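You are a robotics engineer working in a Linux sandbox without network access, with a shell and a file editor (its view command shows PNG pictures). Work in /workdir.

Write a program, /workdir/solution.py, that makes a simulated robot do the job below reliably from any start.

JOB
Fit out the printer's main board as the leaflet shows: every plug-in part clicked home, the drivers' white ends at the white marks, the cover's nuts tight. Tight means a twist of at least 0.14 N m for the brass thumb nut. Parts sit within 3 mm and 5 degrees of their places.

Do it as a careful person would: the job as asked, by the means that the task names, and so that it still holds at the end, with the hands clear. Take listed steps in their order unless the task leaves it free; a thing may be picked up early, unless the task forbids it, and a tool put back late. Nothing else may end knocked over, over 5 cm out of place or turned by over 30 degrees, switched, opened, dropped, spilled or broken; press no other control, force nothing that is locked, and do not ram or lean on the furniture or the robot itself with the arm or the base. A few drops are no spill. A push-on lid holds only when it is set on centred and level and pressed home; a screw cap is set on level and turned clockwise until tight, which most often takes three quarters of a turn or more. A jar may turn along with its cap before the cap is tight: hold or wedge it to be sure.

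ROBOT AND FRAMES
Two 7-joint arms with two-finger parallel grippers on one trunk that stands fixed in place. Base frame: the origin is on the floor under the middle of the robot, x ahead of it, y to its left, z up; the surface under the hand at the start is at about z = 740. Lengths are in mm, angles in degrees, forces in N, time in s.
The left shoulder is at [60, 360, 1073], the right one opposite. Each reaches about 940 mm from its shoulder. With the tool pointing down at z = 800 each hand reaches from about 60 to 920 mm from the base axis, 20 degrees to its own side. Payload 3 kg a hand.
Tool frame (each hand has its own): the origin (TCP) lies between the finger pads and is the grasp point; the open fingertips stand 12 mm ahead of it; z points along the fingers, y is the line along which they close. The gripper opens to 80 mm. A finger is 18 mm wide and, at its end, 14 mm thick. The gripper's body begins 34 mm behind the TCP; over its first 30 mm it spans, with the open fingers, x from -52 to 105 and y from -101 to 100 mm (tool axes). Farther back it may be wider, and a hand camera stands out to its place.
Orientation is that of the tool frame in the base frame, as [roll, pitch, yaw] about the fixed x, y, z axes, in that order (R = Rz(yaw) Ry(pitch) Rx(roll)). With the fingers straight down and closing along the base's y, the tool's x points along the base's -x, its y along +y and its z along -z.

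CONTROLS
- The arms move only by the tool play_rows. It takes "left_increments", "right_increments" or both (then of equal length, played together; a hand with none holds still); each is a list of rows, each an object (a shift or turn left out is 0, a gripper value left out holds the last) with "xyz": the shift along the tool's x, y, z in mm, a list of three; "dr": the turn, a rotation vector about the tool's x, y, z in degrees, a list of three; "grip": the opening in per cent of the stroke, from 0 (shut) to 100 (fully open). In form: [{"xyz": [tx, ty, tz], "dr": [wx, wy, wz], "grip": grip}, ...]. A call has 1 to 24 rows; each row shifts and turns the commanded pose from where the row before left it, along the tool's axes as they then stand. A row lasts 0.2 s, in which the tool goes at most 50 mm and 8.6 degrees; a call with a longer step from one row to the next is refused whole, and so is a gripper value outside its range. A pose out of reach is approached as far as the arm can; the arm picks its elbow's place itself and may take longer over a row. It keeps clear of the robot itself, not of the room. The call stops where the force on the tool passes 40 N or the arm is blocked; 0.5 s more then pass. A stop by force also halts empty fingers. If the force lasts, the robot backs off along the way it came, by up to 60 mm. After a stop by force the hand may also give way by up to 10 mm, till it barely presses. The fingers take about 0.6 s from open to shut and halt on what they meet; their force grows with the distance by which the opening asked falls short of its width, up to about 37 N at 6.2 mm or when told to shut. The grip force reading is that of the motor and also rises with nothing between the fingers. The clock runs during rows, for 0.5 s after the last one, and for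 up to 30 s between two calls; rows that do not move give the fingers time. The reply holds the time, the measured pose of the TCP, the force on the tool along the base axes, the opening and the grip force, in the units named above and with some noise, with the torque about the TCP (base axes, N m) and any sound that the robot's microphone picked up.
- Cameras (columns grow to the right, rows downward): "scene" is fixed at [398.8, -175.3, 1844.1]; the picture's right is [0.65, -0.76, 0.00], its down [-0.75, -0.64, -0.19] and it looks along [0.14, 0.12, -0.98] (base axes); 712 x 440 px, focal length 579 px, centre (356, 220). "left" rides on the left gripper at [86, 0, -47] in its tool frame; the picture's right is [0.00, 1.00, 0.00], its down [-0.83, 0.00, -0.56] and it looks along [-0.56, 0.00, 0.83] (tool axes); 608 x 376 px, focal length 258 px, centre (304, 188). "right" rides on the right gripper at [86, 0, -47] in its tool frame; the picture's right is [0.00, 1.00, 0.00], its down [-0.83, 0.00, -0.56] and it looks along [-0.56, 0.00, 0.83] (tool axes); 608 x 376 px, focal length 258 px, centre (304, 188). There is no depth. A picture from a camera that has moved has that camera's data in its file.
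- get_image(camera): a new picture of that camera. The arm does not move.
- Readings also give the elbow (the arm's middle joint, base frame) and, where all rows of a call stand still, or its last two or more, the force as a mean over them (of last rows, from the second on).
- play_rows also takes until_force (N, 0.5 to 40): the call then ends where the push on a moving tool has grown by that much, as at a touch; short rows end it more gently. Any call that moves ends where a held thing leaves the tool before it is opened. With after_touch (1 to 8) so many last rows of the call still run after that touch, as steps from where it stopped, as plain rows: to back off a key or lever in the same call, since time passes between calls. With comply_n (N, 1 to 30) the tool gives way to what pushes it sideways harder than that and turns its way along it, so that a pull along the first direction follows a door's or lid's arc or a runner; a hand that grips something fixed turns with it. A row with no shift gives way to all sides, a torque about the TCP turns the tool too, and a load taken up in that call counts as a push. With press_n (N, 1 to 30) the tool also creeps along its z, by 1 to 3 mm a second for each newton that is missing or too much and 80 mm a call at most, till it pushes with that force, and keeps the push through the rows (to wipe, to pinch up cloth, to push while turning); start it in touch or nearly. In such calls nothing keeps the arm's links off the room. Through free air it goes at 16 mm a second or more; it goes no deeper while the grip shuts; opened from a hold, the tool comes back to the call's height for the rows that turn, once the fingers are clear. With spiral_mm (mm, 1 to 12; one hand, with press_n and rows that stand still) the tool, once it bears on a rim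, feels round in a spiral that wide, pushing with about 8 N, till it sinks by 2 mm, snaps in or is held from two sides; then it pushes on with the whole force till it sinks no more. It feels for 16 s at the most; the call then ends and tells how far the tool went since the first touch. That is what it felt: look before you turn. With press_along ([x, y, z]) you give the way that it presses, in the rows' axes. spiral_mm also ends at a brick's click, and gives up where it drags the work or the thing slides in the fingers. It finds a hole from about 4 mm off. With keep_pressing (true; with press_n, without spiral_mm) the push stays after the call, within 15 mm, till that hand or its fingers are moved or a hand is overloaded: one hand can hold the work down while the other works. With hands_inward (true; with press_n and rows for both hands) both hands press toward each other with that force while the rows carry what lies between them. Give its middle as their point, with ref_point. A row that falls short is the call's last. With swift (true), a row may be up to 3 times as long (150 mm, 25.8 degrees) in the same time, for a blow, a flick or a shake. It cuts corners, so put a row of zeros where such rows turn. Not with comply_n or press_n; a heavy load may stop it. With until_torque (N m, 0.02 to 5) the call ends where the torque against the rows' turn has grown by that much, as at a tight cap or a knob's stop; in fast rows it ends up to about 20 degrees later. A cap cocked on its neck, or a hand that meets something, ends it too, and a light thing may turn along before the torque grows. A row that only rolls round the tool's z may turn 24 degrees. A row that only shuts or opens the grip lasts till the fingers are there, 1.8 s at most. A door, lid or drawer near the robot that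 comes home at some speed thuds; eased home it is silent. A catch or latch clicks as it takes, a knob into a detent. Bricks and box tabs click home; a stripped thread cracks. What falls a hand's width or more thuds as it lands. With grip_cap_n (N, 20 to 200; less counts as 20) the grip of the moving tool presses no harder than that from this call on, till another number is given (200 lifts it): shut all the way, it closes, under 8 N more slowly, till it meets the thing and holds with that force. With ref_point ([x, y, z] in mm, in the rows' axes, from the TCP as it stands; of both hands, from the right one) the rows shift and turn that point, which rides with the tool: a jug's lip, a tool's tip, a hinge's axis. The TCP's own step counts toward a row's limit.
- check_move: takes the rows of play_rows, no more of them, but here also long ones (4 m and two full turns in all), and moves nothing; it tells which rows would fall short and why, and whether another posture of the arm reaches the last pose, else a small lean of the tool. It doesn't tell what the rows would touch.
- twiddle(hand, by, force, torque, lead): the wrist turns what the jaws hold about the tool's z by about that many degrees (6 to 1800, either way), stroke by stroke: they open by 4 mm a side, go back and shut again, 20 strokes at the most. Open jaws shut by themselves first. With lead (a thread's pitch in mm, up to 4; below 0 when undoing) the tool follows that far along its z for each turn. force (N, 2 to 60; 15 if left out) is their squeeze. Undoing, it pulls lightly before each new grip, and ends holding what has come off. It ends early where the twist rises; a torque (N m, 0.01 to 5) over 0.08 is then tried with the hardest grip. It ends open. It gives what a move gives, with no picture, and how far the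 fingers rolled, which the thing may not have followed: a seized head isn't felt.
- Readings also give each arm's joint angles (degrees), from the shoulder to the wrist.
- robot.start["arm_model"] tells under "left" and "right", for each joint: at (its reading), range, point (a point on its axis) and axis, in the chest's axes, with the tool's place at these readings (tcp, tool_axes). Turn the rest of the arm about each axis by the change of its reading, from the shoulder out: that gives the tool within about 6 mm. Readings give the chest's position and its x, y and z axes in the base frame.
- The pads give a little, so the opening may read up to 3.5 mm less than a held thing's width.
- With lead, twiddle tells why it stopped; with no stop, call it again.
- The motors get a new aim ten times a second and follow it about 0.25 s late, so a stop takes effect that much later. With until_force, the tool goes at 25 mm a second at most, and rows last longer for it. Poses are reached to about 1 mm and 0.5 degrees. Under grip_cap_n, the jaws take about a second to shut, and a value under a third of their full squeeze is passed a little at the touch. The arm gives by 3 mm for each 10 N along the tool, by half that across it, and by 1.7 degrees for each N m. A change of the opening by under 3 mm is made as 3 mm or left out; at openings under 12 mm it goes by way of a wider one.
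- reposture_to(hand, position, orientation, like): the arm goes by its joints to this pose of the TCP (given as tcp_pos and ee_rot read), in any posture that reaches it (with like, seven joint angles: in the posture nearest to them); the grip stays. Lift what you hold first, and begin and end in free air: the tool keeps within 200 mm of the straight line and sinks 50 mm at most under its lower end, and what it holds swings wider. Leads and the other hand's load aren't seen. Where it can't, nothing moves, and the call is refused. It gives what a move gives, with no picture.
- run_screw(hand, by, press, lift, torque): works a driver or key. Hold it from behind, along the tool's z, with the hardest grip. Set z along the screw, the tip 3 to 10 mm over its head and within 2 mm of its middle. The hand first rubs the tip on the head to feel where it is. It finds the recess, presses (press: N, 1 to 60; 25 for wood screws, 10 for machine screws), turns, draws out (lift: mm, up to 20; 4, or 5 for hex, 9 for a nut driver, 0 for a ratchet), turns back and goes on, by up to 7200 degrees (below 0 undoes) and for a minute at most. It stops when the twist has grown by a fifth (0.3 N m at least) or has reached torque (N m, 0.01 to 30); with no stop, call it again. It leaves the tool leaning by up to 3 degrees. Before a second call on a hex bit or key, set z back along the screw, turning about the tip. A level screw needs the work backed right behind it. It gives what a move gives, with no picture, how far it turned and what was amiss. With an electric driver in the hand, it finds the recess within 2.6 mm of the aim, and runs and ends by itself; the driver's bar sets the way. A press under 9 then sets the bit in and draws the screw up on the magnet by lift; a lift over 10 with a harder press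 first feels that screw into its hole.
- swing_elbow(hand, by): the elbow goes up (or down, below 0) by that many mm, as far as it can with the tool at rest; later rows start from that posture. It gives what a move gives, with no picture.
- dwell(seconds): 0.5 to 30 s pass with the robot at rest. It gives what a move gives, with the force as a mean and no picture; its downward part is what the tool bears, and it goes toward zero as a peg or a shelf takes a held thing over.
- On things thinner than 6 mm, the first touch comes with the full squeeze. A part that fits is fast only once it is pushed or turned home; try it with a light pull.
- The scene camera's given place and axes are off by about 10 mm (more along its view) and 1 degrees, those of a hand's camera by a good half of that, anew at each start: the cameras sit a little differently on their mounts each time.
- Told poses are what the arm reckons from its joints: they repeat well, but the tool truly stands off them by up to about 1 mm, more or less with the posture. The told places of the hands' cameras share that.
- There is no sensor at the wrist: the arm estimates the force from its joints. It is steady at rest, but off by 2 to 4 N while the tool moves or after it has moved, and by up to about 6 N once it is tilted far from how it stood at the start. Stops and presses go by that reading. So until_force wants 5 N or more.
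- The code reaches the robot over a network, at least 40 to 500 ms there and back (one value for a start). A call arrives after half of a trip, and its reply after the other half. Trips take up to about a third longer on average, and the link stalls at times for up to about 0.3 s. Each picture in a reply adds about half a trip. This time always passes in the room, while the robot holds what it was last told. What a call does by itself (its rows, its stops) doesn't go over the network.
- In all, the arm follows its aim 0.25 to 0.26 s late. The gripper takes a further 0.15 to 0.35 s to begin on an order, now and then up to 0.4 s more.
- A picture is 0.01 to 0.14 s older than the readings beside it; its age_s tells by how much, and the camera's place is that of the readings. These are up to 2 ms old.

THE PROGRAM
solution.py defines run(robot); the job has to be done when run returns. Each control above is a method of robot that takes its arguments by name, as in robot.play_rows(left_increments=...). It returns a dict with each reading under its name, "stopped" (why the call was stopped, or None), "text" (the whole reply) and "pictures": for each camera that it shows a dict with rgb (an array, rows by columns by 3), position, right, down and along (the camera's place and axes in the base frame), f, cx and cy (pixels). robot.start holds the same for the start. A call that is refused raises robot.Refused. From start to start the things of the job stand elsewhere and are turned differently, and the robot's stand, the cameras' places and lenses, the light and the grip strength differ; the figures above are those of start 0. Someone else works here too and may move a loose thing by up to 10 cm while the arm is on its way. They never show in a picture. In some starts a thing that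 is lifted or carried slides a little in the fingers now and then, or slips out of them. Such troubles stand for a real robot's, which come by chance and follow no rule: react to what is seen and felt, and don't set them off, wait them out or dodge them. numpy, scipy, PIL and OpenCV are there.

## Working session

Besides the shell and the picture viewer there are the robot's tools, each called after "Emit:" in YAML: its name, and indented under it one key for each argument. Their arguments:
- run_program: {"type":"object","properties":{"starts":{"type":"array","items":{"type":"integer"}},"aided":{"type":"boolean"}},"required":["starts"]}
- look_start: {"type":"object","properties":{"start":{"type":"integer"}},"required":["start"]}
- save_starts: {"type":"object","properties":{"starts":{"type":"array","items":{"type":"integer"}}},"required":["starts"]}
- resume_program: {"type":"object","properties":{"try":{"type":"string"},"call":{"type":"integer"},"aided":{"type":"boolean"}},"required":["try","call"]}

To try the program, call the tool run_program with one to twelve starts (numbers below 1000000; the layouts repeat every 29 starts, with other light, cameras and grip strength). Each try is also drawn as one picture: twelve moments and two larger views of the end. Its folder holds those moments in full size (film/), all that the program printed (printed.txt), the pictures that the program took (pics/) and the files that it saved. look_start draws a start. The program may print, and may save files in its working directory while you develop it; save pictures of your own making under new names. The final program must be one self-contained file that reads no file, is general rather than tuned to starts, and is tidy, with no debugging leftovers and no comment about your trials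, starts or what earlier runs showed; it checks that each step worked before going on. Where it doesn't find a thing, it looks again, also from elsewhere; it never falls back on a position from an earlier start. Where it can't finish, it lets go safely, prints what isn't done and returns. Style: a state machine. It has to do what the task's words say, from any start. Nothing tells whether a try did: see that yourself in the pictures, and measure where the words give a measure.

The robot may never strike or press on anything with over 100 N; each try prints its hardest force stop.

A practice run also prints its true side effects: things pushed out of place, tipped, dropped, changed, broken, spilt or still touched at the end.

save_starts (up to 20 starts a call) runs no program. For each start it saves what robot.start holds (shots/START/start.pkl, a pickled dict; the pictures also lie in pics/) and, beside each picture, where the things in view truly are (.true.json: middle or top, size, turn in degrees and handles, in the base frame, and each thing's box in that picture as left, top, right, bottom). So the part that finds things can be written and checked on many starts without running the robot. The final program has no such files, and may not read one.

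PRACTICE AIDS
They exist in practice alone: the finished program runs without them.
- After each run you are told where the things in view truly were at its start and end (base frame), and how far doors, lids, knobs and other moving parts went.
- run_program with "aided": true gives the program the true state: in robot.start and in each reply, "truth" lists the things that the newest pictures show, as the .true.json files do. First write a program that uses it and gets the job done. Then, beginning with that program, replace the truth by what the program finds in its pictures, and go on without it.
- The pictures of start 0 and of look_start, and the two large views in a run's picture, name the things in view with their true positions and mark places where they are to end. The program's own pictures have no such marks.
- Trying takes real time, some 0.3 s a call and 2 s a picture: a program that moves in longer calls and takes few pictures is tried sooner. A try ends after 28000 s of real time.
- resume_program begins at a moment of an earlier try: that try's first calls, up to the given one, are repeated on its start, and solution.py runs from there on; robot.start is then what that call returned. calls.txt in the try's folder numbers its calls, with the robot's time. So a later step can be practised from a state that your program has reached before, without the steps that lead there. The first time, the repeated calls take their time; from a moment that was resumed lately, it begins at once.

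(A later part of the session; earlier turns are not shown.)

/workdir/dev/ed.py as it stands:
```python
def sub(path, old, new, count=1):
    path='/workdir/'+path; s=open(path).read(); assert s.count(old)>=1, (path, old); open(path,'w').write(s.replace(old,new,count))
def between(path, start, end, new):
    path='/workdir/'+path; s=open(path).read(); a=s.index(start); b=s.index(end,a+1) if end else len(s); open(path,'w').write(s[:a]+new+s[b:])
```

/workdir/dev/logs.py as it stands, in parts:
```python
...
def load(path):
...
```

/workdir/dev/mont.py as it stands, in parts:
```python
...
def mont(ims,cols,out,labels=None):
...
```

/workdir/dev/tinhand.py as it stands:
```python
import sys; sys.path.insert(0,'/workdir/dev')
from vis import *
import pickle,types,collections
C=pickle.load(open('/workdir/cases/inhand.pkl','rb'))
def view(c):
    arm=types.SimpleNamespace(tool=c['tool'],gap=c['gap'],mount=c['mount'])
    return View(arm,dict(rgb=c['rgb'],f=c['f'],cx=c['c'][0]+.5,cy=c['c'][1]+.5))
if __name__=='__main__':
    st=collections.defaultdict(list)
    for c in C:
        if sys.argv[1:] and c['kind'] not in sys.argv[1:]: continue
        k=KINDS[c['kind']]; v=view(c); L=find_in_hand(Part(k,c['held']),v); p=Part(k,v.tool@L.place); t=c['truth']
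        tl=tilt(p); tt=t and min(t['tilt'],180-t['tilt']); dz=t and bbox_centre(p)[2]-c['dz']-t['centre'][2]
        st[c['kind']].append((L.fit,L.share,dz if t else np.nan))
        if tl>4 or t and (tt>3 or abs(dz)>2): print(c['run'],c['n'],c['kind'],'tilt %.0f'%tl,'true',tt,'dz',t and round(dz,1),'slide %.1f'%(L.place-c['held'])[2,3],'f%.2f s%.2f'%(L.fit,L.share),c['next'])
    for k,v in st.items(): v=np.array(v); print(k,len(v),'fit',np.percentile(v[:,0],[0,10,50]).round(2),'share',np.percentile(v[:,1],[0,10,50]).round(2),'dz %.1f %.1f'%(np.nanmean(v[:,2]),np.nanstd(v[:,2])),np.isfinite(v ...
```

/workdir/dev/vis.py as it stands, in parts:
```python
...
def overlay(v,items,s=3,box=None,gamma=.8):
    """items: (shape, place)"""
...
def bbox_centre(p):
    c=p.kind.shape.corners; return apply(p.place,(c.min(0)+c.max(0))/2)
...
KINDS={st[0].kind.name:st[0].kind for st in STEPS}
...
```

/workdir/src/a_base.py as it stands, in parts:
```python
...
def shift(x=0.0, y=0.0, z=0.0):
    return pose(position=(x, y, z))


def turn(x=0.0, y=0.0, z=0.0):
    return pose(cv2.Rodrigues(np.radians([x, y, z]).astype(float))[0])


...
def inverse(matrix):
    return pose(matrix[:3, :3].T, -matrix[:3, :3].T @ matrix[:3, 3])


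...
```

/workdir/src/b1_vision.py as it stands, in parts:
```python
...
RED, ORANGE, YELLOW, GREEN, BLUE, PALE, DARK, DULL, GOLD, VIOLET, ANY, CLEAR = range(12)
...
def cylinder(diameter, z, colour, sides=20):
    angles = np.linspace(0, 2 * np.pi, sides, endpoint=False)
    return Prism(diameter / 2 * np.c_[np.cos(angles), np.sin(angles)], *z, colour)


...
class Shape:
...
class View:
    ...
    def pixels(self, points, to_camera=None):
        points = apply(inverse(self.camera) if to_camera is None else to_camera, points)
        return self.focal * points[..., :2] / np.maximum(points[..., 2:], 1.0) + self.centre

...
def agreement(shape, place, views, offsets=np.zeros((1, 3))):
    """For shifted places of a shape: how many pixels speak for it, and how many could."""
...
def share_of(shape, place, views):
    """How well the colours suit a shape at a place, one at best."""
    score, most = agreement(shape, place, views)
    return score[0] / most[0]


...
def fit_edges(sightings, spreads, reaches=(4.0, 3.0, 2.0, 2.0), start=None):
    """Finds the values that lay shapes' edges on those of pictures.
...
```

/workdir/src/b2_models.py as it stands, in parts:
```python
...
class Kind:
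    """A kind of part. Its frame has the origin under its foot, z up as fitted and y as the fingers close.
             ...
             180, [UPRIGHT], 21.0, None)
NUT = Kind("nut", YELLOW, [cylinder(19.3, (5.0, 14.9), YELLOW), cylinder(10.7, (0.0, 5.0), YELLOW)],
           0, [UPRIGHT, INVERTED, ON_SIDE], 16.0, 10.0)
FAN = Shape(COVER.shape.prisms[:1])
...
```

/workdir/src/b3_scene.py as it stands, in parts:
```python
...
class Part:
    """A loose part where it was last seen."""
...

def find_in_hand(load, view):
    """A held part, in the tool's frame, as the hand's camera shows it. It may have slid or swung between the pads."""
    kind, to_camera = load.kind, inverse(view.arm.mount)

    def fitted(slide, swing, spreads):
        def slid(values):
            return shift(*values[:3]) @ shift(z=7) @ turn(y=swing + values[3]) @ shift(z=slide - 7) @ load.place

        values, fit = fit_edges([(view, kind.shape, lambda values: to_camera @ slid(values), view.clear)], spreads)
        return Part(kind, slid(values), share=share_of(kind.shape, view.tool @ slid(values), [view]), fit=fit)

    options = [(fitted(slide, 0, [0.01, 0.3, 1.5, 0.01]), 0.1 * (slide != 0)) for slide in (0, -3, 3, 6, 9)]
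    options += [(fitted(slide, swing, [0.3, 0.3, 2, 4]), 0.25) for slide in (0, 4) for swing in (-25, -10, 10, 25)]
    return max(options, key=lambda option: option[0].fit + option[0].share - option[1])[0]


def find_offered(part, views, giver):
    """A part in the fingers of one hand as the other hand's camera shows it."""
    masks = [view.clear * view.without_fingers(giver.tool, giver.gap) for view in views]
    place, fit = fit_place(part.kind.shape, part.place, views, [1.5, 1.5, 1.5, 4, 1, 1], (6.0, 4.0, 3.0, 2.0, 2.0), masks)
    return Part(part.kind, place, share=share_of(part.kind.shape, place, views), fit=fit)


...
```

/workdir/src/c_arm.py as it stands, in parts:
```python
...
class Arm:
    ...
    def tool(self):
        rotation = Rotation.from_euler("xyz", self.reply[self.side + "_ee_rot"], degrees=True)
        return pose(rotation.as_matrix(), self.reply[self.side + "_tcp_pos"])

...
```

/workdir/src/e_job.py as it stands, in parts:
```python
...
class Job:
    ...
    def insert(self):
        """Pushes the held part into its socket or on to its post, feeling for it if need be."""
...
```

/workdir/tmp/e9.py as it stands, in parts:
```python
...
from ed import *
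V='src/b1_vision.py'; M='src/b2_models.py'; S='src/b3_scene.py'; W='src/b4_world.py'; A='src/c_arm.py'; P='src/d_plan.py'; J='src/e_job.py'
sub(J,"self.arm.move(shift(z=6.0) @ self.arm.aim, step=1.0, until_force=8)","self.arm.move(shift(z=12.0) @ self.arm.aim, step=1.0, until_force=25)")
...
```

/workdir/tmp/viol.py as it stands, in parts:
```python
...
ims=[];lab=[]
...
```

View /workdir/tmp/a.png

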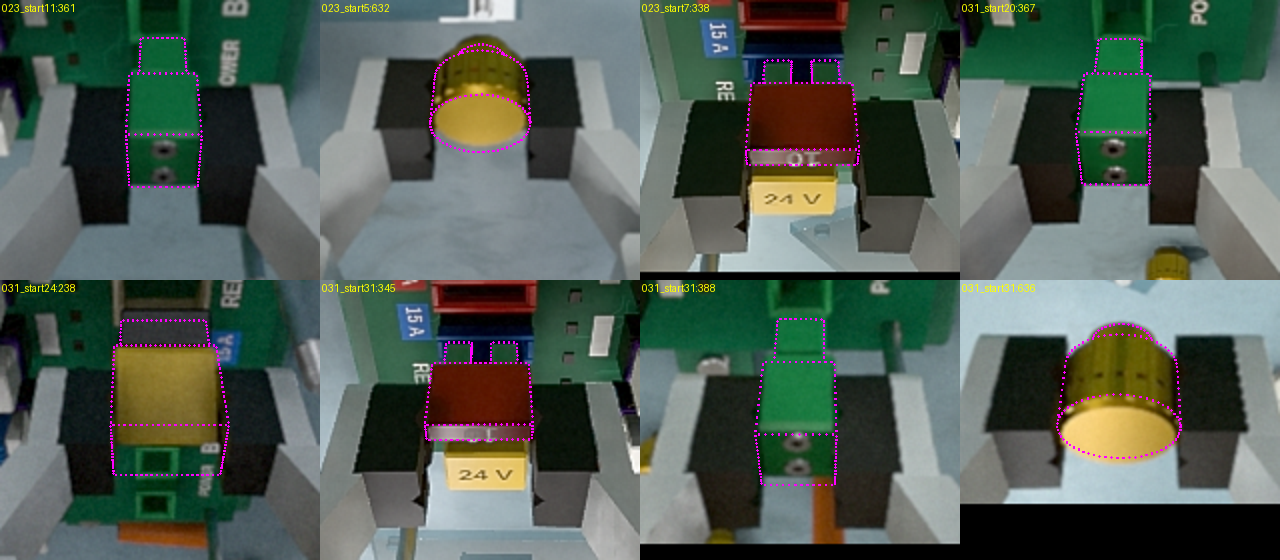

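```bash
cd /workdir && export OMP_NUM_THREADS=1 OPENBLAS_NUM_THREADS=1 && cat > tmp/p5.py <<'E'
import sys; sys.path.insert(0,'/workdir/dev')
from tinhand import *
def opts(load,view):
    kind, to_camera = load.kind, inverse(view.arm.mount)
    most0=agreement(kind.shape,view.tool@load.place,[view])[1][0]
    def fitted(slide, swing, spreads):
        def slid(values):
            return shift(*values[:3]) @ shift(z=7) @ turn(y=swing + values[3]) @ shift(z=slide - 7) @ load.place
        values, fit = fit_edges([(view, kind.shape, lambda values: to_camera @ slid(values), view.clear)], spreads)
        s,m=agreement(kind.shape, view.tool @ slid(values), [view])
        return (slide+values[2],swing+values[3],fit,s[0]/m[0],s[0]/most0)
    return np.array([fitted(slide, 0, [0.01, 0.3, 1.5, 0.01]) for slide in (0, -3, 3, 6, 9)]+[fitted(slide, swing, [0.3, 0.3, 2, 4]) for slide in (0, 4) for swing in (-25, -10, 10, 25)])
out=[]
for c in C:
    k=KINDS[c['kind']]; v=view(c); o=opts(Part(k,c['held']),v); t=c['truth']
    out.append((c['run'],c['n'],c['kind'],o,t and min(t['tilt'],180-t['tilt']),t and bbox_centre(Part(k,v.tool@c['held']))[2]-c['dz']-t['centre'][2]))
pickle.dump(out,open('tmp/opts.pkl','wb'))
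E
python tmp/p5.py; python - <<'E'
import pickle,numpy as np
np.set_printoptions(suppress=True,linewidth=200,precision=2)
for run,n,k,o,tt,ts in pickle.load(open('/workdir/tmp/opts.pkl','rb')):
    a=o[:,2]+o[:,3]; b=o[:,2]+o[:,4]; i=np.argmax(a); j=np.argmax(b)
    if (a[i]-a[0]>.12 or b[j]-b[0]>.12 or tt is not None and (tt>5 or abs(ts)>1.8)) and not (k=='nut' and a[i]-a[0]<.2 and b[j]-b[0]<.2):
        print(run,n,k,'true tilt',tt,'slide',ts and round(ts,1),'| nominal %.1f'%o[0,0],'| share:',o[i,:2].round(),'%.2f'%(a[i]-a[0]),'| total:',o[j,:2].round(),'%.2f'%(b[j]-b[0]))
E
```

```text
023_start10 94 driver true tilt 1 slide 2.9 | nominal -0.2 | share: [2. 0.] 0.44 | total: [2. 0.] 0.44
023_start10 117 driver true tilt 1 slide 2.1 | nominal 0.3 | share: [2. 0.] 0.40 | total: [2. 0.] 0.40
023_start10 243 relay true tilt 0 slide -0.5 | nominal -0.6 | share: [-1.  3.] 0.14 | total: [-1.  3.] 0.14
023_start10 376 terminal block true tilt 0 slide -0.2 | nominal 0.0 | share: [ 0. -2.] 0.18 | total: [ 0. -2.] 0.19
023_start11 361 terminal block true tilt 0 slide -0.3 | nominal 0.3 | share: [-0.  8.] 0.18 | total: [-0.  8.] 0.23
023_start11 465 sleeve true tilt 0 slide -0.2 | nominal 0.2 | share: [0. 1.] 0.19 | total: [0. 1.] 0.20
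023_start12 543 nut true tilt None slide None | nominal 0.0 | share: [ 1. 11.] 0.21 | total: [  0. -11.] 0.18
023_start13 88 driver true tilt 1 slide 0.2 | nominal 0.4 | share: [-1. -1.] 0.14 | total: [-1. -1.] 0.13
023_start13 202 relay true tilt 0 slide -0.3 | nominal -0.5 | share: [-1.  2.] 0.15 | total: [-1.  2.] 0.15
023_start13 257 blue fuse true tilt 2 slide -0.1 | nominal 0.4 | share: [ 0. -1.] 0.13 | total: [ 0. -1.] 0.10
023_start4 209 relay true tilt 0 slide -0.9 | nominal -1.0 | share: [-1.  2.] 0.17 | total: [-1.  2.] 0.16
023_start5 69 driver true tilt 4 slide -0.7 | nominal -0.3 | share: [-1. 13.] 0.14 | total: [-1. 13.] 0.16
023_start5 307 terminal block true tilt 0 slide 2.1 | nominal -0.1 | share: [ 2. -4.] 0.38 | total: [ 2. -4.] 0.37
023_start5 565 nut true tilt 0 slide -0.7 | nominal 0.1 | share: [ 1. 10.] 0.26 | total: [  3. -25.] 0.23
023_start5 632 nut true tilt None slide None | nominal 0.3 | share: [  4. -25.] 0.48 | total: [  4. -25.] 0.53
023_start6 215 driver true tilt 0 slide 1.5 | nominal -0.2 | share: [ 3. -0.] 0.47 | total: [ 3. -0.] 0.48
023_start6 236 relay true tilt 0 slide -0.2 | nominal -0.0 | share: [-0.  3.] 0.20 | total: [-0.  3.] 0.20
023_start6 462 terminal block true tilt 0 slide -0.1 | nominal -0.0 | share: [ 4. 26.] 0.13 | total: [ 4. 26.] 0.12
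023_start6 492 terminal block true tilt 1 slide 1.4 | nominal 0.1 | share: [3. 0.] 0.41 | total: [3. 0.] 0.39
023_start6 504 terminal block true tilt 0 slide -0.8 | nominal 0.1 | share: [ 1. 10.] 0.14 | total: [ 1. 10.] 0.17
023_start7 227 relay true tilt 0 slide -0.6 | nominal -1.0 | share: [-1. -3.] 0.15 | total: [-1. -3.] 0.15
023_start7 361 terminal block true tilt 0 slide -1.2 | nominal -0.3 | share: [-0.  6.] 0.17 | total: [-0.  6.] 0.20
023_start9 208 relay true tilt 0 slide -0.3 | nominal -0.4 | share: [-1.  2.] 0.13 | total: [-1.  2.] 0.13
023_start9 242 blue fuse true tilt 0 slide 0.9 | nominal 0.2 | share: [-0.  4.] 0.08 | total: [-0.  4.] 0.12
023_start9 300 terminal block true tilt 0 slide -0.2 | nominal -0.4 | share: [-0. -3.] 0.14 | total: [-0. -3.] 0.13
023_start9 336 terminal block true tilt 0 slide -0.7 | nominal -0.4 | share: [-0. -2.] 0.17 | total: [-0. -2.] 0.16
026_start14 175 relay true tilt 0 slide -0.9 | nominal -0.3 | share: [-1.  2.] 0.16 | total: [-1.  2.] 0.16
026_start14 392 terminal block true tilt 0 slide -0.6 | nominal -0.4 | share: [-0. -2.] 0.14 | total: [-0. -2.] 0.12
026_start15 89 driver true tilt 0 slide -0.9 | nominal -0.1 | share: [-0. 18.] 0.20 | total: [-0. 18.] 0.21
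026_start15 329 relay true tilt 0 slide -0.8 | nominal -0.8 | share: [-1.  3.] 0.21 | total: [-1.  3.] 0.21
026_start17 195 relay true tilt 1 slide -1.3 | nominal -0.6 | share: [-1.  2.] 0.19 | total: [-1.  2.] 0.19
026_start17 315 terminal block true tilt 0 slide -0.3 | nominal -0.6 | share: [-1. -2.] 0.14 | total: [-1. -2.] 0.11
026_start18 363 relay true tilt 0 slide -0.4 | nominal -0.7 | share: [-1.  2.] 0.16 | total: [-1.  2.] 0.16
026_start18 505 terminal block true tilt 0 slide -0.4 | nominal -0.2 | share: [-1. -3.] 0.31 | total: [-1. -3.] 0.30
026_start18 555 terminal block true tilt 0 slide -0.4 | nominal -0.3 | share: [-0. -3.] 0.22 | total: [-0. -3.] 0.22
026_start19 344 blue fuse true tilt 14 slide -0.6 | nominal -0.1 | share: [  0. -14.] 0.30 | total: [  0. -14.] 0.20
031_start20 112 driver true tilt 0 slide 1.1 | nominal 0.3 | share: [3. 0.] 0.17 | total: [3. 0.] 0.17
031_start20 261 blue fuse true tilt 2 slide -1.2 | nominal 0.1 | share: [-0.  4.] 0.14 | total: [-0.  4.] 0.16
031_start20 367 terminal block true tilt 0 slide -0.2 | nominal -0.1 | share: [10.  0.] 0.12 | total: [10.  0.] 0.12
031_start20 422 terminal block true tilt 0 slide -0.8 | nominal -0.2 | share: [ 4. 30.] 0.09 | total: [ 4. 30.] 0.12
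031_start20 722 nut true tilt 0 slide -0.9 | nominal 0.0 | share: [1. 9.] 0.22 | total: [  1. -11.] 0.18
031_start21 213 relay true tilt 0 slide 0.1 | nominal -0.4 | share: [-1.  2.] 0.16 | total: [-1.  2.] 0.16
031_start21 446 cover true tilt 0 slide 6.7 | nominal 1.5 | share: [7. 0.] 0.77 | total: [7. 0.] 0.77
031_start22 215 relay true tilt 0 slide -0.5 | nominal -0.0 | share: [-0.  2.] 0.20 | total: [-0.  2.] 0.20
031_start22 338 terminal block true tilt 0 slide -0.2 | nominal -0.2 | share: [-0. -3.] 0.14 | total: [-0. -3.] 0.11
031_start22 506 nut true tilt 0 slide -0.4 | nominal -0.1 | share: [  0. -11.] 0.15 | total: [  0. -11.] 0.20
031_start22 571 nut true tilt None slide None | nominal 0.1 | share: [ 1. 11.] 0.28 | total: [  3. -25.] 0.24
031_start22 592 nut true tilt None slide None | nominal 0.1 | share: [ 1. 10.] 0.21 | total: [  0. -11.] 0.22
031_start24 238 relay true tilt 44 slide 5.9 | nominal -0.4 | share: [ 1. 20.] 0.36 | total: [ 1. 20.] 0.34
031_start24 256 relay true tilt 0 slide 2.1 | nominal -0.2 | share: [2. 0.] 0.67 | total: [2. 0.] 0.67
031_start24 326 red fuse true tilt 2 slide 1.3 | nominal 0.5 | share: [  5. -15.] 0.16 | total: [1. 0.] 0.00
031_start24 504 sleeve true tilt 0 slide 2.4 | nominal 0.8 | share: [ 1. -2.] 0.20 | total: [ 1. -2.] 0.18
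031_start25 184 relay true tilt 0 slide -0.4 | nominal -0.3 | share: [-1.  2.] 0.13 | total: [-1.  2.] 0.13
031_start25 446 sleeve true tilt 1 slide 2.6 | nominal -0.4 | share: [2. 0.] 0.40 | total: [2. 0.] 0.39
031_start25 555 nut true tilt None slide None | nominal 0.1 | share: [ 0. 10.] 0.21 | total: [  0. -11.] 0.21
031_start26 95 driver true tilt 0 slide 1.2 | nominal -0.2 | share: [2. 0.] 0.39 | total: [2. 0.] 0.40
031_start26 182 relay true tilt 0 slide -0.6 | nominal -0.2 | share: [-0.  3.] 0.19 | total: [-0.  3.] 0.19
031_start26 256 red fuse true tilt 2 slide -0.3 | nominal 0.1 | share: [  4. -15.] 0.24 | total: [0. 5.] 0.13
031_start27 195 relay true tilt 0 slide -0.2 | nominal -0.4 | share: [-1.  2.] 0.19 | total: [-1.  2.] 0.19
031_start27 570 nut true tilt None slide None | nominal -0.2 | share: [ 0. 10.] 0.20 | total: [  0. -11.] 0.18
031_start28 68 driver true tilt 1 slide 2.2 | nominal -0.4 | share: [  4. -10.] 0.24 | total: [  4. -10.] 0.23
031_start28 90 driver true tilt 0 slide -0.4 | nominal -0.1 | share: [-0.  5.] 0.16 | total: [-0.  5.] 0.16
031_start28 217 relay true tilt 0 slide -1.0 | nominal -0.8 | share: [-1.  2.] 0.33 | total: [-1.  2.] 0.33
031_start28 350 terminal block true tilt 0 slide -0.0 | nominal -0.1 | share: [-0. -2.] 0.33 | total: [-0. -2.] 0.30
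031_start29 218 relay true tilt 0 slide -0.9 | nominal -0.4 | share: [-1.  2.] 0.17 | total: [-1.  2.] 0.16
031_start29 520 nut true tilt 0 slide -0.0 | nominal 0.1 | share: [  1. -11.] 0.21 | total: [  1. -11.] 0.24
031_start29 554 nut true tilt None slide None | nominal 0.1 | share: [  1. -11.] 0.21 | total: [  1. -11.] 0.24
031_start30 258 relay true tilt 0 slide 1.4 | nominal 1.2 | share: [1. 2.] 0.17 | total: [1. 2.] 0.17
031_start30 639 nut true tilt 0 slide -0.2 | nominal 0.0 | share: [  1. -13.] 0.15 | total: [  1. -13.] 0.20
031_start30 703 nut true tilt None slide None | nominal -0.1 | share: [ 0. 10.] 0.19 | total: [  0. -11.] 0.22
031_start30 742 nut true tilt None slide None | nominal 1.0 | share: [  2. -15.] 0.25 | total: [  2. -15.] 0.29
031_start30 760 nut true tilt None slide None | nominal 0.4 | share: [  2. -15.] 0.21 | total: [  2. -15.] 0.23
031_start31 210 driver true tilt 0 slide -0.2 | nominal 0.2 | share: [-0. -8.] 0.17 | total: [-0. -8.] 0.16
031_start31 234 relay true tilt 0 slide -0.6 | nominal -0.7 | share: [-1.  2.] 0.18 | total: [-1.  2.] 0.19
031_start31 292 blue fuse true tilt 4 slide -0.7 | nominal -0.3 | share: [-0. -3.] 0.15 | total: [-0. -3.] 0.12
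031_start31 388 terminal block true tilt 0 slide 0.4 | nominal 0.5 | share: [ 1. -3.] 0.25 | total: [ 1. -3.] 0.23
031_start31 636 nut true tilt None slide None | nominal -0.1 | share: [ 0. 10.] 0.23 | total: [ 0. 10.] 0.17
031_start31 644 nut true tilt None slide None | nominal -0.3 | share: [ 0. 10.] 0.26 | total: [  0. -11.] 0.22
031_start31 661 nut true tilt None slide None | nominal 0.2 | share: [ 1. 10.] 0.27 | total: [ 1. 10.] 0.21
```

```bash
cd /workdir && export OMP_NUM_THREADS=1 OPENBLAS_NUM_THREADS=1 && cat > tmp/p6.py <<'E'
import sys; sys.path.insert(0,'/workdir/dev')
from tinhand import *
cs=[c for c in C if c['kind']=='nut'][::3]; vs=[view(c) for c in cs]
print([c['truth']['size'] for c in cs if c['truth']][:2])
def test(prisms):
    S=Shape(prisms,1.0); out=[]
    for c,v in zip(cs,vs):
        tc=inverse(v.arm.mount); r=[]
        for swing,sp in ((0,[0.01,0.3,1.5,0.01]),(10,[.3,.3,2,4]),(-10,[.3,.3,2,4])):
            slid=lambda values: shift(*values[:3]) @ shift(z=7) @ turn(y=swing + values[3]) @ shift(z=- 7) @ c['held']
            r.append(fit_edges([(v,S,lambda values: tc@slid(values),v.clear)],sp)[1])
        out.append((r[0],max(r[1:])-r[0]))
    out=np.array(out); return 'fit %.2f gain %.2f max %.2f'%(out[:,0].mean(),out[:,1].mean(),out[:,1].max())
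for d,top,cap,ct,cd,lo in ((19.3,14.9,0,0,10.7,5),(19.3,13.9,17.8,14.9,10.7,5),(18.6,14.9,0,0,10.7,5),(18.0,14.9,0,0,10.7,5),(18.0,15.4,0,0,10.7,5),(18.6,15.4,0,0,10.7,5),(19.3,15.6,0,0,10.7,5),(19.3,14.2,17.8,15.4,10.7,5),(19.3,14.9,0,0,10.7,5.7),(18.6,14.9,0,0,10.7,5.7),(18.6,14.9,0,0,10.7,4.4)):
    print(d,top,cap,ct,cd,lo,test([cylinder(d,(lo,top),YELLOW),cylinder(cd,(0,lo),YELLOW)]+[cylinder(cap,(top,ct),YELLOW)]*(cap>0)))
v=vs[3];c=cs[3]; px=v.pixels((v.tool@c['held'])[:3,3]).astype(int); ims=[]
for v,c in list(zip(vs,cs))[3:30:9]:
    px=v.pixels((v.tool@c['held'])[:3,3]).astype(int); ims.append(overlay(v,[(NUT.shape,v.tool@c['held'])],5,[px[0]-42,px[1]-15,px[0]+42,px[1]+75]))
mont(ims,3,'tmp/a.png',['']*3)
E
python tmp/p6.py
```

```text
[[19.0, 19.0, 16.0], [19.0, 19.0, 16.0]]
19.3 14.9 0 0 10.7 5 fit 0.40 gain 0.10 max 0.32
19.3 13.9 17.8 14.9 10.7 5 fit 0.33 gain 0.15 max 0.32
18.6 14.9 0 0 10.7 5 fit 0.41 gain 0.05 max 0.21
18.0 14.9 0 0 10.7 5 fit 0.45 gain -0.03 max 0.20
18.0 15.4 0 0 10.7 5 fit 0.39 gain 0.08 max 0.33
18.6 15.4 0 0 10.7 5 fit 0.41 gain 0.11 max 0.40
19.3 15.6 0 0 10.7 5 fit 0.50 gain 0.12 max 0.34
19.3 14.2 17.8 15.4 10.7 5 fit 0.41 gain -0.02 max 0.28
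19.3 14.9 0 0 10.7 5.7 fit 0.29 gain 0.14 max 0.34
18.6 14.9 0 0 10.7 5.7 fit 0.36 gain 0.07 max 0.20
18.6 14.9 0 0 10.7 4.4 fit 0.34 gain 0.19 max 0.39
```

View /workdir/tmp/a.png

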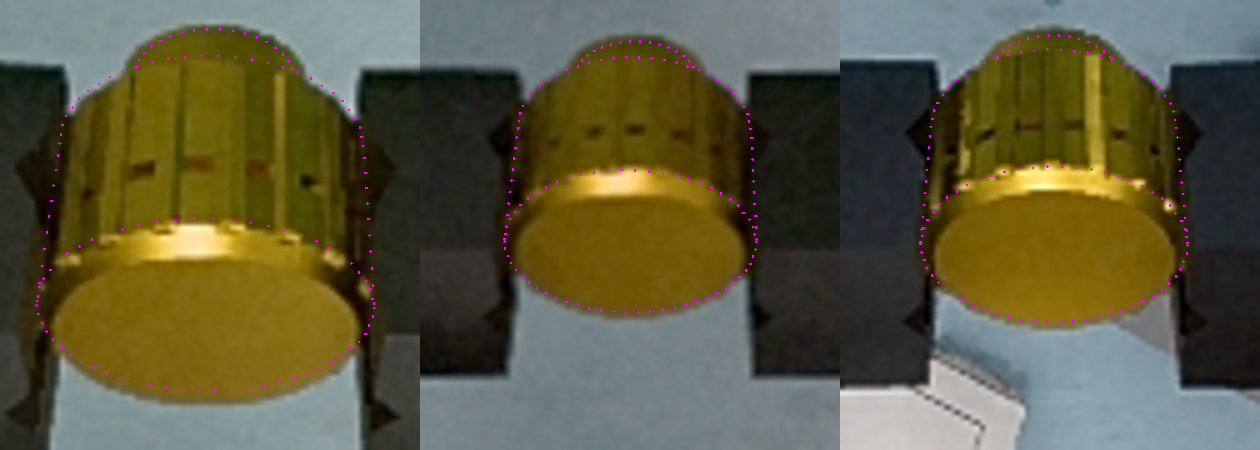

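```bash
cd /workdir && export OMP_NUM_THREADS=1 OPENBLAS_NUM_THREADS=1 && sed -i 's/^for d,top,cap,ct,cd,lo in (.*$/for d,top,cap,ct,cd,lo in ((19.3,14.9,17.4,16.1,10.7,5),(19.0,14.9,17.4,16.1,10.7,5),(18.8,14.9,17.0,16.1,10.7,5),(18.8,14.9,17.4,15.9,10.7,5),(18.8,14.7,17.0,16.0,11.0,5),(18.8,14.9,16.6,16.1,11.0,5),(18.8,14.9,17.0,16.3,11.0,5.2),(18.5,14.9,17.0,16.1,11.0,5)):/' tmp/p6.py && python tmp/p6.py
```

```text
[[19.0, 19.0, 16.0], [19.0, 19.0, 16.0]]
19.3 14.9 17.4 16.1 10.7 5 fit 0.51 gain -0.10 max 0.41
19.0 14.9 17.4 16.1 10.7 5 fit 0.51 gain -0.11 max 0.40
18.8 14.9 17.0 16.1 10.7 5 fit 0.51 gain -0.14 max 0.38
18.8 14.9 17.4 15.9 10.7 5 fit 0.50 gain -0.07 max 0.35
18.8 14.7 17.0 16.0 11.0 5 fit 0.52 gain -0.14 max 0.40
18.8 14.9 16.6 16.1 11.0 5 fit 0.51 gain -0.14 max 0.26
18.8 14.9 17.0 16.3 11.0 5.2 fit 0.61 gain -0.18 max 0.46
18.5 14.9 17.0 16.1 11.0 5 fit 0.55 gain -0.15 max 0.39
```

```bash
cd /workdir && export OMP_NUM_THREADS=1 OPENBLAS_NUM_THREADS=1 && python - <<'E'
import sys; sys.path.insert(0,'dev')
from ed import *
sub('src/b2_models.py','''NUT = Kind("nut", YELLOW, [cylinder(19.3, (5.0, 14.9), YELLOW), cylinder(10.7, (0.0, 5.0), YELLOW)],
           0,''','''NUT = Kind("nut", YELLOW, [cylinder(19.1, (5.1, 14.9), YELLOW), cylinder(11.0, (0.0, 5.1), YELLOW),
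                           cylinder(17.0, (14.9, 16.2), YELLOW)],
           0,''')
between('src/b3_scene.py','def find_in_hand(load, view):','def find_offered','''def find_in_hand(load, view):
    """A held part, in the tool's frame, as the hand's camera shows it. It may have slid or swung between the pads."""
    kind, to_camera = load.kind, inverse(view.arm.mount)
    options = []
    for slide, swing in [(slide, 0) for slide in (0, -3, 3, 6, 9)] + list(itertools.product((0, 4), (-25, -10, 10, 25))):
        def slid(values):
            return shift(*values[:3]) @ shift(z=7) @ turn(y=swing + values[3]) @ shift(z=slide - 7) @ load.place

        spreads = [0.3, 0.3, 2, 4] if swing else [0.01, 0.3, 1.5, 0.01]
        values, fit = fit_edges([(view, kind.shape, lambda values: to_camera @ slid(values), view.clear)], spreads)
        part = Part(kind, slid(values), share=share_of(kind.shape, view.tool @ slid(values), [view]), fit=fit)
        doubt = 0.02 * abs(slide + values[2]) + (0.25 if swing else 0.08 if slide else 0.0)
        if not swing or abs(swing + values[3]) > 6.0:
            options.append((part.fit + max(part.share, 0.5) - doubt, part))
    return max(options, key=lambda option: option[0])[1]


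''')
E
python dev/tinhand.py; cat dev/tlook.py | head -50
```

```text
023_start5 69 driver tilt 0 true 4 dz -0.4 slide -0.3 f0.41 s0.93 insert
026_start18 213 driver tilt 0 true 4 dz 0.3 slide -0.1 f0.57 s0.92 insert
026_start18 341 driver tilt 0 true 4 dz -1.0 slide 0.3 f0.59 s0.97 insert
026_start19 344 blue fuse tilt 14 true 14 dz -0.7 slide -0.2 f0.56 s0.72 set_down
031_start24 238 relay tilt 20 true 44 dz 5.5 slide -0.4 f0.67 s0.73 set_down
031_start24 290 blue fuse tilt 0 true 4 dz 0.3 slide 0.0 f0.65 s0.68 insert
031_start30 171 driver tilt 0 true 4 dz -0.4 slide -0.2 f0.57 s0.91 insert
031_start31 292 blue fuse tilt 0 true 4 dz -0.4 slide -0.3 f0.61 s0.59 insert
driver 139 fit [0.27 0.44 0.58] share [0.81 0.87 0.93] dz -0.1 0.5 139
relay 29 fit [0.56 0.64 0.73] share [0.73 0.89 0.97] dz 0.2 1.1 29
blue fuse 28 fit [0.46 0.56 0.7 ] share [0.5  0.59 0.72] dz -0.1 0.6 28
red fuse 25 fit [0.41 0.49 0.67] share [-0.67 -0.1   0.66] dz -0.0 0.5 25
terminal block 63 fit [0.2  0.28 0.48] share [0.83 0.86 0.89] dz -0.2 0.4 63
sleeve 99 fit [0.47 0.85 0.92] share [0.8  0.91 0.98] dz -0.0 0.4 96
cover 23 fit [0.43 0.52 0.68] share [0.61 0.81 0.98] dz -0.2 0.3 20
nut 108 fit [0.27 0.38 0.6 ] share [0.65 0.75 0.97] dz -0.0 0.3 24
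"""tlook.py PATTERN [hard|all|names...]: reruns the close looks offline"""
import sys; sys.path.insert(0,'/workdir/dev')
from cases import *
from multiprocessing import Pool
def err(p,truth):
    T=[t for t in truth if NAMES[t['name']] is p.kind]
    if not T: return 99,99,None
    t=min(T,key=lambda t:np.linalg.norm(t['centre']-bbox_centre(p))); a=abs(tilt(p)-t['tilt'])
    if p.kind is SLEEVE: a=min(a,abs(180-tilt(p)-t['tilt']))
    if p.kind.period and t['tilt']<20: a=max(a,abs(wrap((yaw_true(p)-t['yaw'])*360/p.kind.period))*p.kind.period/360)
    return np.linalg.norm(t['centre']-bbox_centre(p)),a,t
def one(c):
    t0=time.process_time(); w=world_c(c); views=[unpack(d) for d in c['views']]; e=Part(KINDS[c['expected'][0]],c['expected'][1])
    w.take_in(views,e.centre); p=w.find_again(e,views); msg=[]; bad=False
    fitted=[apply(w.board@s.place,s.kind.middle) for st,l in zip(STEPS,w.steps) for s in st if not any(s is o for o in l)]
    T=[t for t in c['truth'] if not any(apart(t['centre'],f)<4 and abs(t['centre'][2]-f[2])<9 for f in fitted)]
    near=[t for t in T if apart(t['centre'],e.centre)<100 and all(v.clear[v.cells(np.array(t['centre']))] for v in views) and (t['name']!='fan cover' or e.kind is COVER)]
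    for t in near:
        if not any(q.kind.colour==NAMES[t['name']].colour and apart(bbox_centre(q),t['centre'])<9 for q in w.parts): msg.append('MISSED %s %s t%d'%(t['name'],t['centre'],t['tilt'])); bad=True
    for q in w.parts:
        if q.score and not (q.kind is NUT and q.share>.55) and not any(apart(bbox_centre(q),t['centre'])<14 for t in T): msg.append('FALSE %s %s s%.2f'%(q.kind.name,q.centre.round(),q.share)); bad=True
    im=None
    if p:
        d,a,t=err(p,T); msg.insert(0,'%s d%.1f a%.0f t%s s%.2f f%.2f'%(p.kind.name,d,a,t and t['tilt'],p.share,p.fit)); bad|=d>2 or a>6
        v=views[0]; px=v.pixels(p.centre).astype(int); h=110 if p.kind is COVER else 45
        im=overlay(v,[(p.kind.shape,p.place)],2,[px[0]-h,px[1]-h,px[0]+h,px[1]+h]).resize((180,180))
    return c['name'],bad,time.process_time()-t0,msg,im
def hard(c):
    e=c['expected'][1][:3,3]
    return c['after']=='search' or any(apart(t['centre'],e)<35 and (t['tilt']>5 and 'fuse' not in t['name'] and 'sleeve' not in t['name'] or t['foot_top_z'][0]>750) for t in c['truth'])
if __name__=='__main__':
    mode=sys.argv[2:]; C=[];seen=set()
    for c in load_cases(sys.argv[1]):
        if c['state']!='look' or len(c['views'])<2: continue
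        if mode==['hard'] or mode==['easy']:
            key=(c['name'].split(':')[0],c['expected'][0],tuple(np.round(c['expected'][1][:2,3]/12)))
            if hard(c)!=(mode==['hard']) or key in seen: continue
            seen.add(key)
        elif c['name'] not in mode: continue
        C.append(c)
    with Pool(2) as P: res=P.map(one,C,1)
    B=[r for r in res if r[1] or mode[0] not in('hard','easy')]
    for n,bad,t,msg,im in B: print(n,'%.0fs'%t,'; '.join(msg)[:200])
    print(len(res),'cases',sum(r[1] for r in res),'bad; cpu mean %.1f max %.1f'%(np.mean([r[2] for r in res]),max(r[2] for r in res)))
    pickle.dump([r[:4] for r in res],open('/workdir/tmp/tlook.pkl','wb'))
    B=[r for r in B if r[4]][:28]
    if B: mont([r[4] for r in B],7,'/workdir/tmp/a.png',[r[0] for r in B])
```

```bash
cd /workdir && export OMP_NUM_THREADS=1 OPENBLAS_NUM_THREADS=1 && cat > tmp/q3.py <<'E'
import sys,glob,pickle,numpy as np,collections
np.set_printoptions(suppress=True,linewidth=200,precision=1)
out=[]
for d in sorted(sum([glob.glob(f'/workdir/runs/{r}_start*') for r in sys.argv[1:]],[])):
    f=open(d+'/log.pkl','rb'); state=None
    while True:
        try: e=pickle.load(f)
        except Exception: break
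        if e['call']=='note':
            state=e['state']; cur=e; continue
        r=e['reply']
        if e['call']=='play_rows' and state=='insert' and cur['load'][0]=='nut' and 'spiral_mm' in e['args']:
            s=cur['arm']; seat=(cur['board']@cur['place'])[:3,3]; hz=cur['load'][1][2,3]
            h=lambda r: np.array(r[s+'_tcp_pos'])-seat-[0,0,hz]
            out.append((h(prev)[2],h(r)[2],np.hypot(*h(prev)[:2]),np.hypot(*(h(r)-h(prev))[:2]),'two sides' in r['text'],r['t']-prev['t']))
        if e['call']!='get_image': prev=r
out=np.array(sorted(out)); print(out[:8],out[-14:],sep='\n'); print(np.percentile(out,[5,25,50,75,95],axis=0))
E
python tmp/q3.py 023 026 031; python dev/calls.py 031_start26 451 470 | cut -c1-260;  python dev/calls.py 031_start26 545 562 | cut -c1-260
```

```text
[[ 2.8  2.7  0.4  1.7  0.  17.3]
 [ 2.8  2.6  0.7  1.3  0.  17.4]
 [ 3.2  3.   0.4  1.6  0.  17.3]
 [ 3.3  3.2  0.8  1.9  0.  17.3]
 [ 3.3  2.7  0.8  1.3  0.  17.2]
 [ 3.3  3.1  0.5  2.1  0.  17.3]
 [ 3.3  3.   1.2  1.6  0.  17.3]
 [ 3.3  3.3  0.6  0.9  0.  17.3]]
[[ 5.3  5.3  1.7  0.   1.   8.8]
 [ 5.3  5.2  0.2  0.2  1.   4.4]
 [ 5.4  5.2  0.4  0.1  1.   5. ]
 [ 5.4  5.2  0.7  0.1  1.   3.8]
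 [ 5.4  5.4  0.2  0.   1.   3.6]
 [ 5.4  5.4  1.   0.   1.  16.2]
 [ 5.4  5.3  0.4  0.   1.   3.9]
 [ 5.4  5.5  0.3  0.1  1.   4.8]
 [ 5.4  4.9  0.7  0.6  1.   5.4]
 [ 5.5  5.3  0.5  0.1  1.   8. ]
 [ 5.6  5.5  0.5  0.1  1.   4.8]
 [ 5.6  5.5  0.3  0.   1.   8.4]
 [ 5.6  5.5  0.2  0.   1.   5.4]
 [ 7.2  4.5  1.1  1.7  1.   6.9]]
[[ 3.3  3.   0.1  0.   0.   3.9]
 [ 4.7  4.3  0.3  0.   1.   5.1]
 [ 4.9  4.7  0.4  0.1  1.   6. ]
 [ 5.2  5.   0.6  0.2  1.  11.5]
 [ 5.4  5.4  1.   1.6  1.  17.3]]
451 l 6 [0 0 0]  {'press_n': 10.0, 'spiral_mm': 4} t 868.3 [680.2, 56.4, 820.0] [-179.4, 0.4, -134.8] F [2.5, -0.1, -1.7] g 18.1  the left tool went since the first touch: [-0.1, 0.0, -0.1] | stopped in row 6 (left hand): it sank and bears again, or is held fr
-- screw
452 l 0   {'by': 800, 'force': 15.0, 'torque': 0.1, 'lead': 0.8} t 909.7 [680.6, 56.7, 818.3] [-180.0, -0.8, -34.9] F [-0.2, 0.4, -2.4] g 29.6  fingers rolled: 800.0 | strokes: 5
453 l 2 [ 0.2 -0.2  1.9]   t 910.9 [680.7, 56.9, 816.0] [-179.9, 0.2, -34.8] F [1.3, 0.8, -1.8] g 29.6  
454 l 0   {'by': 800, 'force': 15.0, 'torque': 0.1, 'lead': 0.8} t 969.2 [680.6, 56.9, 815.3] [-179.8, -0.5, 64.4] F [0.8, 0.2, -1.1] g 29.6  fingers rolled: 800.0 | strokes: 6
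455 l 2 [ 0.   0.3 -1.1]   t 970.4 [681.0, 56.0, 816.2] [179.9, -0.1, 64.4] F [0.9, 0.3, -1.3] g 29.6  
456 l 2 [ 0.5 -0.4 -0.1]   t 971.5 [680.7, 56.8, 816.3] [179.9, -0.1, 64.4] F [-0.1, 1.0, -1.4] g 29.6  
457 l 0   {'by': 800, 'force': 15.0, 'torque': 0.1, 'lead': 0.8} t 1018.7 [680.7, 57.5, 815.7] [-179.5, -0.3, 84.4] F [2.0, 0.5, -2.4] g 29.6  fingers rolled: 571.0 | strokes: 6 | stopped: the twist at the wrist rose to the torque asked for
458 l 2 [-0.7  0.2 -0.7]   t 1019.9 [680.9, 56.9, 816.6] [179.8, 0.0, 84.4] F [2.4, -0.2, -2.2] g 29.6  
459 l 0   {'by': 300, 'force': 60.0, 'torque': 0.2, 'lead': 0.8} t 1055.3 [681.2, 56.5, 817.1] [-180.0, -0.2, -34.2] F [1.5, 1.4, -2.3] g 29.2  fingers rolled: 300.0 | strokes: 5
460 l 2 [-0.4 -0.1  0.7]   t 1056.5 [681.2, 56.4, 816.1] [-180.0, -0.2, -34.2] F [1.7, 1.3, -2.2] g 29.2  
461 l 0   {'by': 300, 'force': 60.0, 'torque': 0.2, 'lead': 0.8} t 1103.4 [680.5, 56.4, 817.3] [-180.0, 0.0, 107.7] F [1.8, 0.3, -0.9] g 30.0  fingers rolled: 215.0 | strokes: 6 | stopped: the twist at the wrist rose to the torque asked for
462 l 2 [0.2 0.5 0.9]   t 1104.6 [680.5, 56.0, 816.2] [-180.0, 0.0, 107.7] F [1.5, 0.6, -1.1] g 30.0  
463 l 2 [ 0.5  0.5 -0.1]   t 1105.8 [681.4, 57.5, 816.5] [-180.0, 0.0, 107.7] F [1.2, 1.1, -0.8] g 30.0  
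464 l 2 [-0.4 -0.6  0.1]   t 1107.0 [681.1, 57.0, 816.4] [-180.0, 0.0, 107.7] F [0.8, 1.0, -0.9] g 30.0  
465 l 3 [  0.   0. -45.]   t 1108.4 [680.9, 57.1, 861.3] [-180.0, 0.0, 107.7] F [0.8, 0.8, -2.3] g 30.0  
-- check
466 pic left
-- choose
-- look
467 l 12 [71.2 34.9 14. ] [80]  t 1113.5 [657.6, 135.7, 847.0] [179.9, 0.2, 164.3] F [1.7, 0.5, -2.1] g 79.5  
468 pic left
469 l 6 [  0. 110.   0.] [80]  t 1116.1 [686.9, 241.5, 846.9] [179.9, 0.2, 164.2] F [1.3, 1.4, -1.1] g 79.5  
470 pic left
-- choose
-- pick
545 l 6 [0 0 0]  {'press_n': 10.0, 'spiral_mm': 4} t 1651.9 [681.4, -93.9, 818.5] [180.0, -0.1, 120.2] F [1.6, 1.6, -0.7] g 18.1  the left tool went since the first touch: [0.5, -0.8, -1.1] | stopped in row 6 (left hand): it sank and bears again, or is held fr
-- screw
546 l 0   {'by': 800, 'force': 15.0, 'torque': 0.1, 'lead': 0.8} t 1702.1 [680.9, -93.3, 816.7] [-179.3, -0.1, 39.6] F [2.0, 1.4, -1.2] g 29.2  fingers rolled: 800.0 | strokes: 6
547 l 2 [0.2 0.3 0.3]   t 1703.3 [681.0, -93.6, 816.2] [-180.0, 0.3, 39.6] F [1.6, 0.3, -0.5] g 29.2  
548 l 0   {'by': 800, 'force': 15.0, 'torque': 0.1, 'lead': 0.8} t 1754.1 [680.8, -93.3, 814.2] [-179.8, -0.1, -41.0] F [0.9, 0.5, -0.9] g 29.2  fingers rolled: 800.0 | strokes: 6
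549 l 2 [ 0.4 -0.2 -2.2]   t 1755.3 [681.4, -94.1, 815.7] [179.8, 0.2, -41.0] F [1.4, 0.8, -1.5] g 29.2  
550 l 2 [-0.5 -0.3 -0.5]   t 1756.5 [681.0, -93.2, 817.0] [179.8, 0.1, -41.0] F [1.9, 0.7, -2.1] g 29.2  
551 l 2 [0.2 0.  0.5]   t 1757.7 [680.8, -93.2, 815.6] [179.8, 0.1, -41.0] F [1.4, 0.8, -1.9] g 29.2  
552 l 0   {'by': 800, 'force': 15.0, 'torque': 0.1, 'lead': 0.8} t 1811.7 [681.0, -93.6, 815.0] [-179.8, -0.3, 87.0] F [2.0, 1.2, -1.0] g 29.6  fingers rolled: 564.0 | strokes: 6 | stopped: the twist at the wrist rose to the torque asked for
553 l 2 [ 0.2  0.2 -1.4]   t 1812.9 [681.1, -93.3, 816.2] [180.0, 0.2, 87.0] F [1.8, 0.5, -1.0] g 29.6  
554 l 0   {'by': 300, 'force': 60.0, 'torque': 0.2, 'lead': 0.8} t 1864.7 [681.6, -93.3, 816.3] [180.0, 0.2, 147.0] F [2.3, 0.4, -1.5] g 29.2  fingers rolled: 300.0 | strokes: 6
555 l 2 [ 0.3 -0.3 -0.1]   t 1865.9 [681.6, -93.3, 816.2] [180.0, 0.2, 147.0] F [2.3, 0.3, -1.4] g 29.2  
556 l 0   {'by': 300, 'force': 60.0, 'torque': 0.2, 'lead': 0.8} t 1911.2 [680.7, -93.4, 817.3] [180.0, 0.0, -171.5] F [1.3, 0.5, -2.5] g 29.2  fingers rolled: 300.0 | strokes: 5
557 l 2 [-0.5 -0.1  0.9]   t 1912.5 [681.6, -93.1, 816.3] [180.0, 0.0, -171.4] F [1.6, 0.3, -2.8] g 29.2  
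558 l 0   {'by': 300, 'force': 60.0, 'torque': 0.18, 'lead': 0.8} t 1955.8 [680.6, -93.7, 816.4] [-180.0, -0.3, 55.4] F [0.6, 0.5, -2.1] g 29.2  fingers rolled: 300.0 | strokes: 5
559 l 2 [0.6 0.3 0. ]   t 1957.0 [681.8, -93.2, 816.5] [179.9, 0.4, 55.4] F [0.2, 1.2, -1.9] g 29.2  
560 l 2 [-0.4 -0.3  0.1]   t 1958.3 [681.0, -93.6, 817.0] [179.9, 0.4, 55.4] F [0.5, 1.2, -2.1] g 29.2  
561 l 2 [0.2 0.1 0.5]   t 1959.5 [680.7, -93.5, 815.6] [179.9, 0.4, 55.4] F [1.0, 1.2, -2.3] g 29.2  
562 l 0   {'by': 300, 'force': 60.0, 'torque': 0.16, 'lead': 0.8} t 1973.3 [680.5, -93.6, 815.9] [-180.0, 0.3, 33.4] F [3.0, 0.1, -1.9] g 30.0  fingers rolled: 22.0 | strokes: 2 | stopped: the twist at the wrist rose to the torque asked for
```

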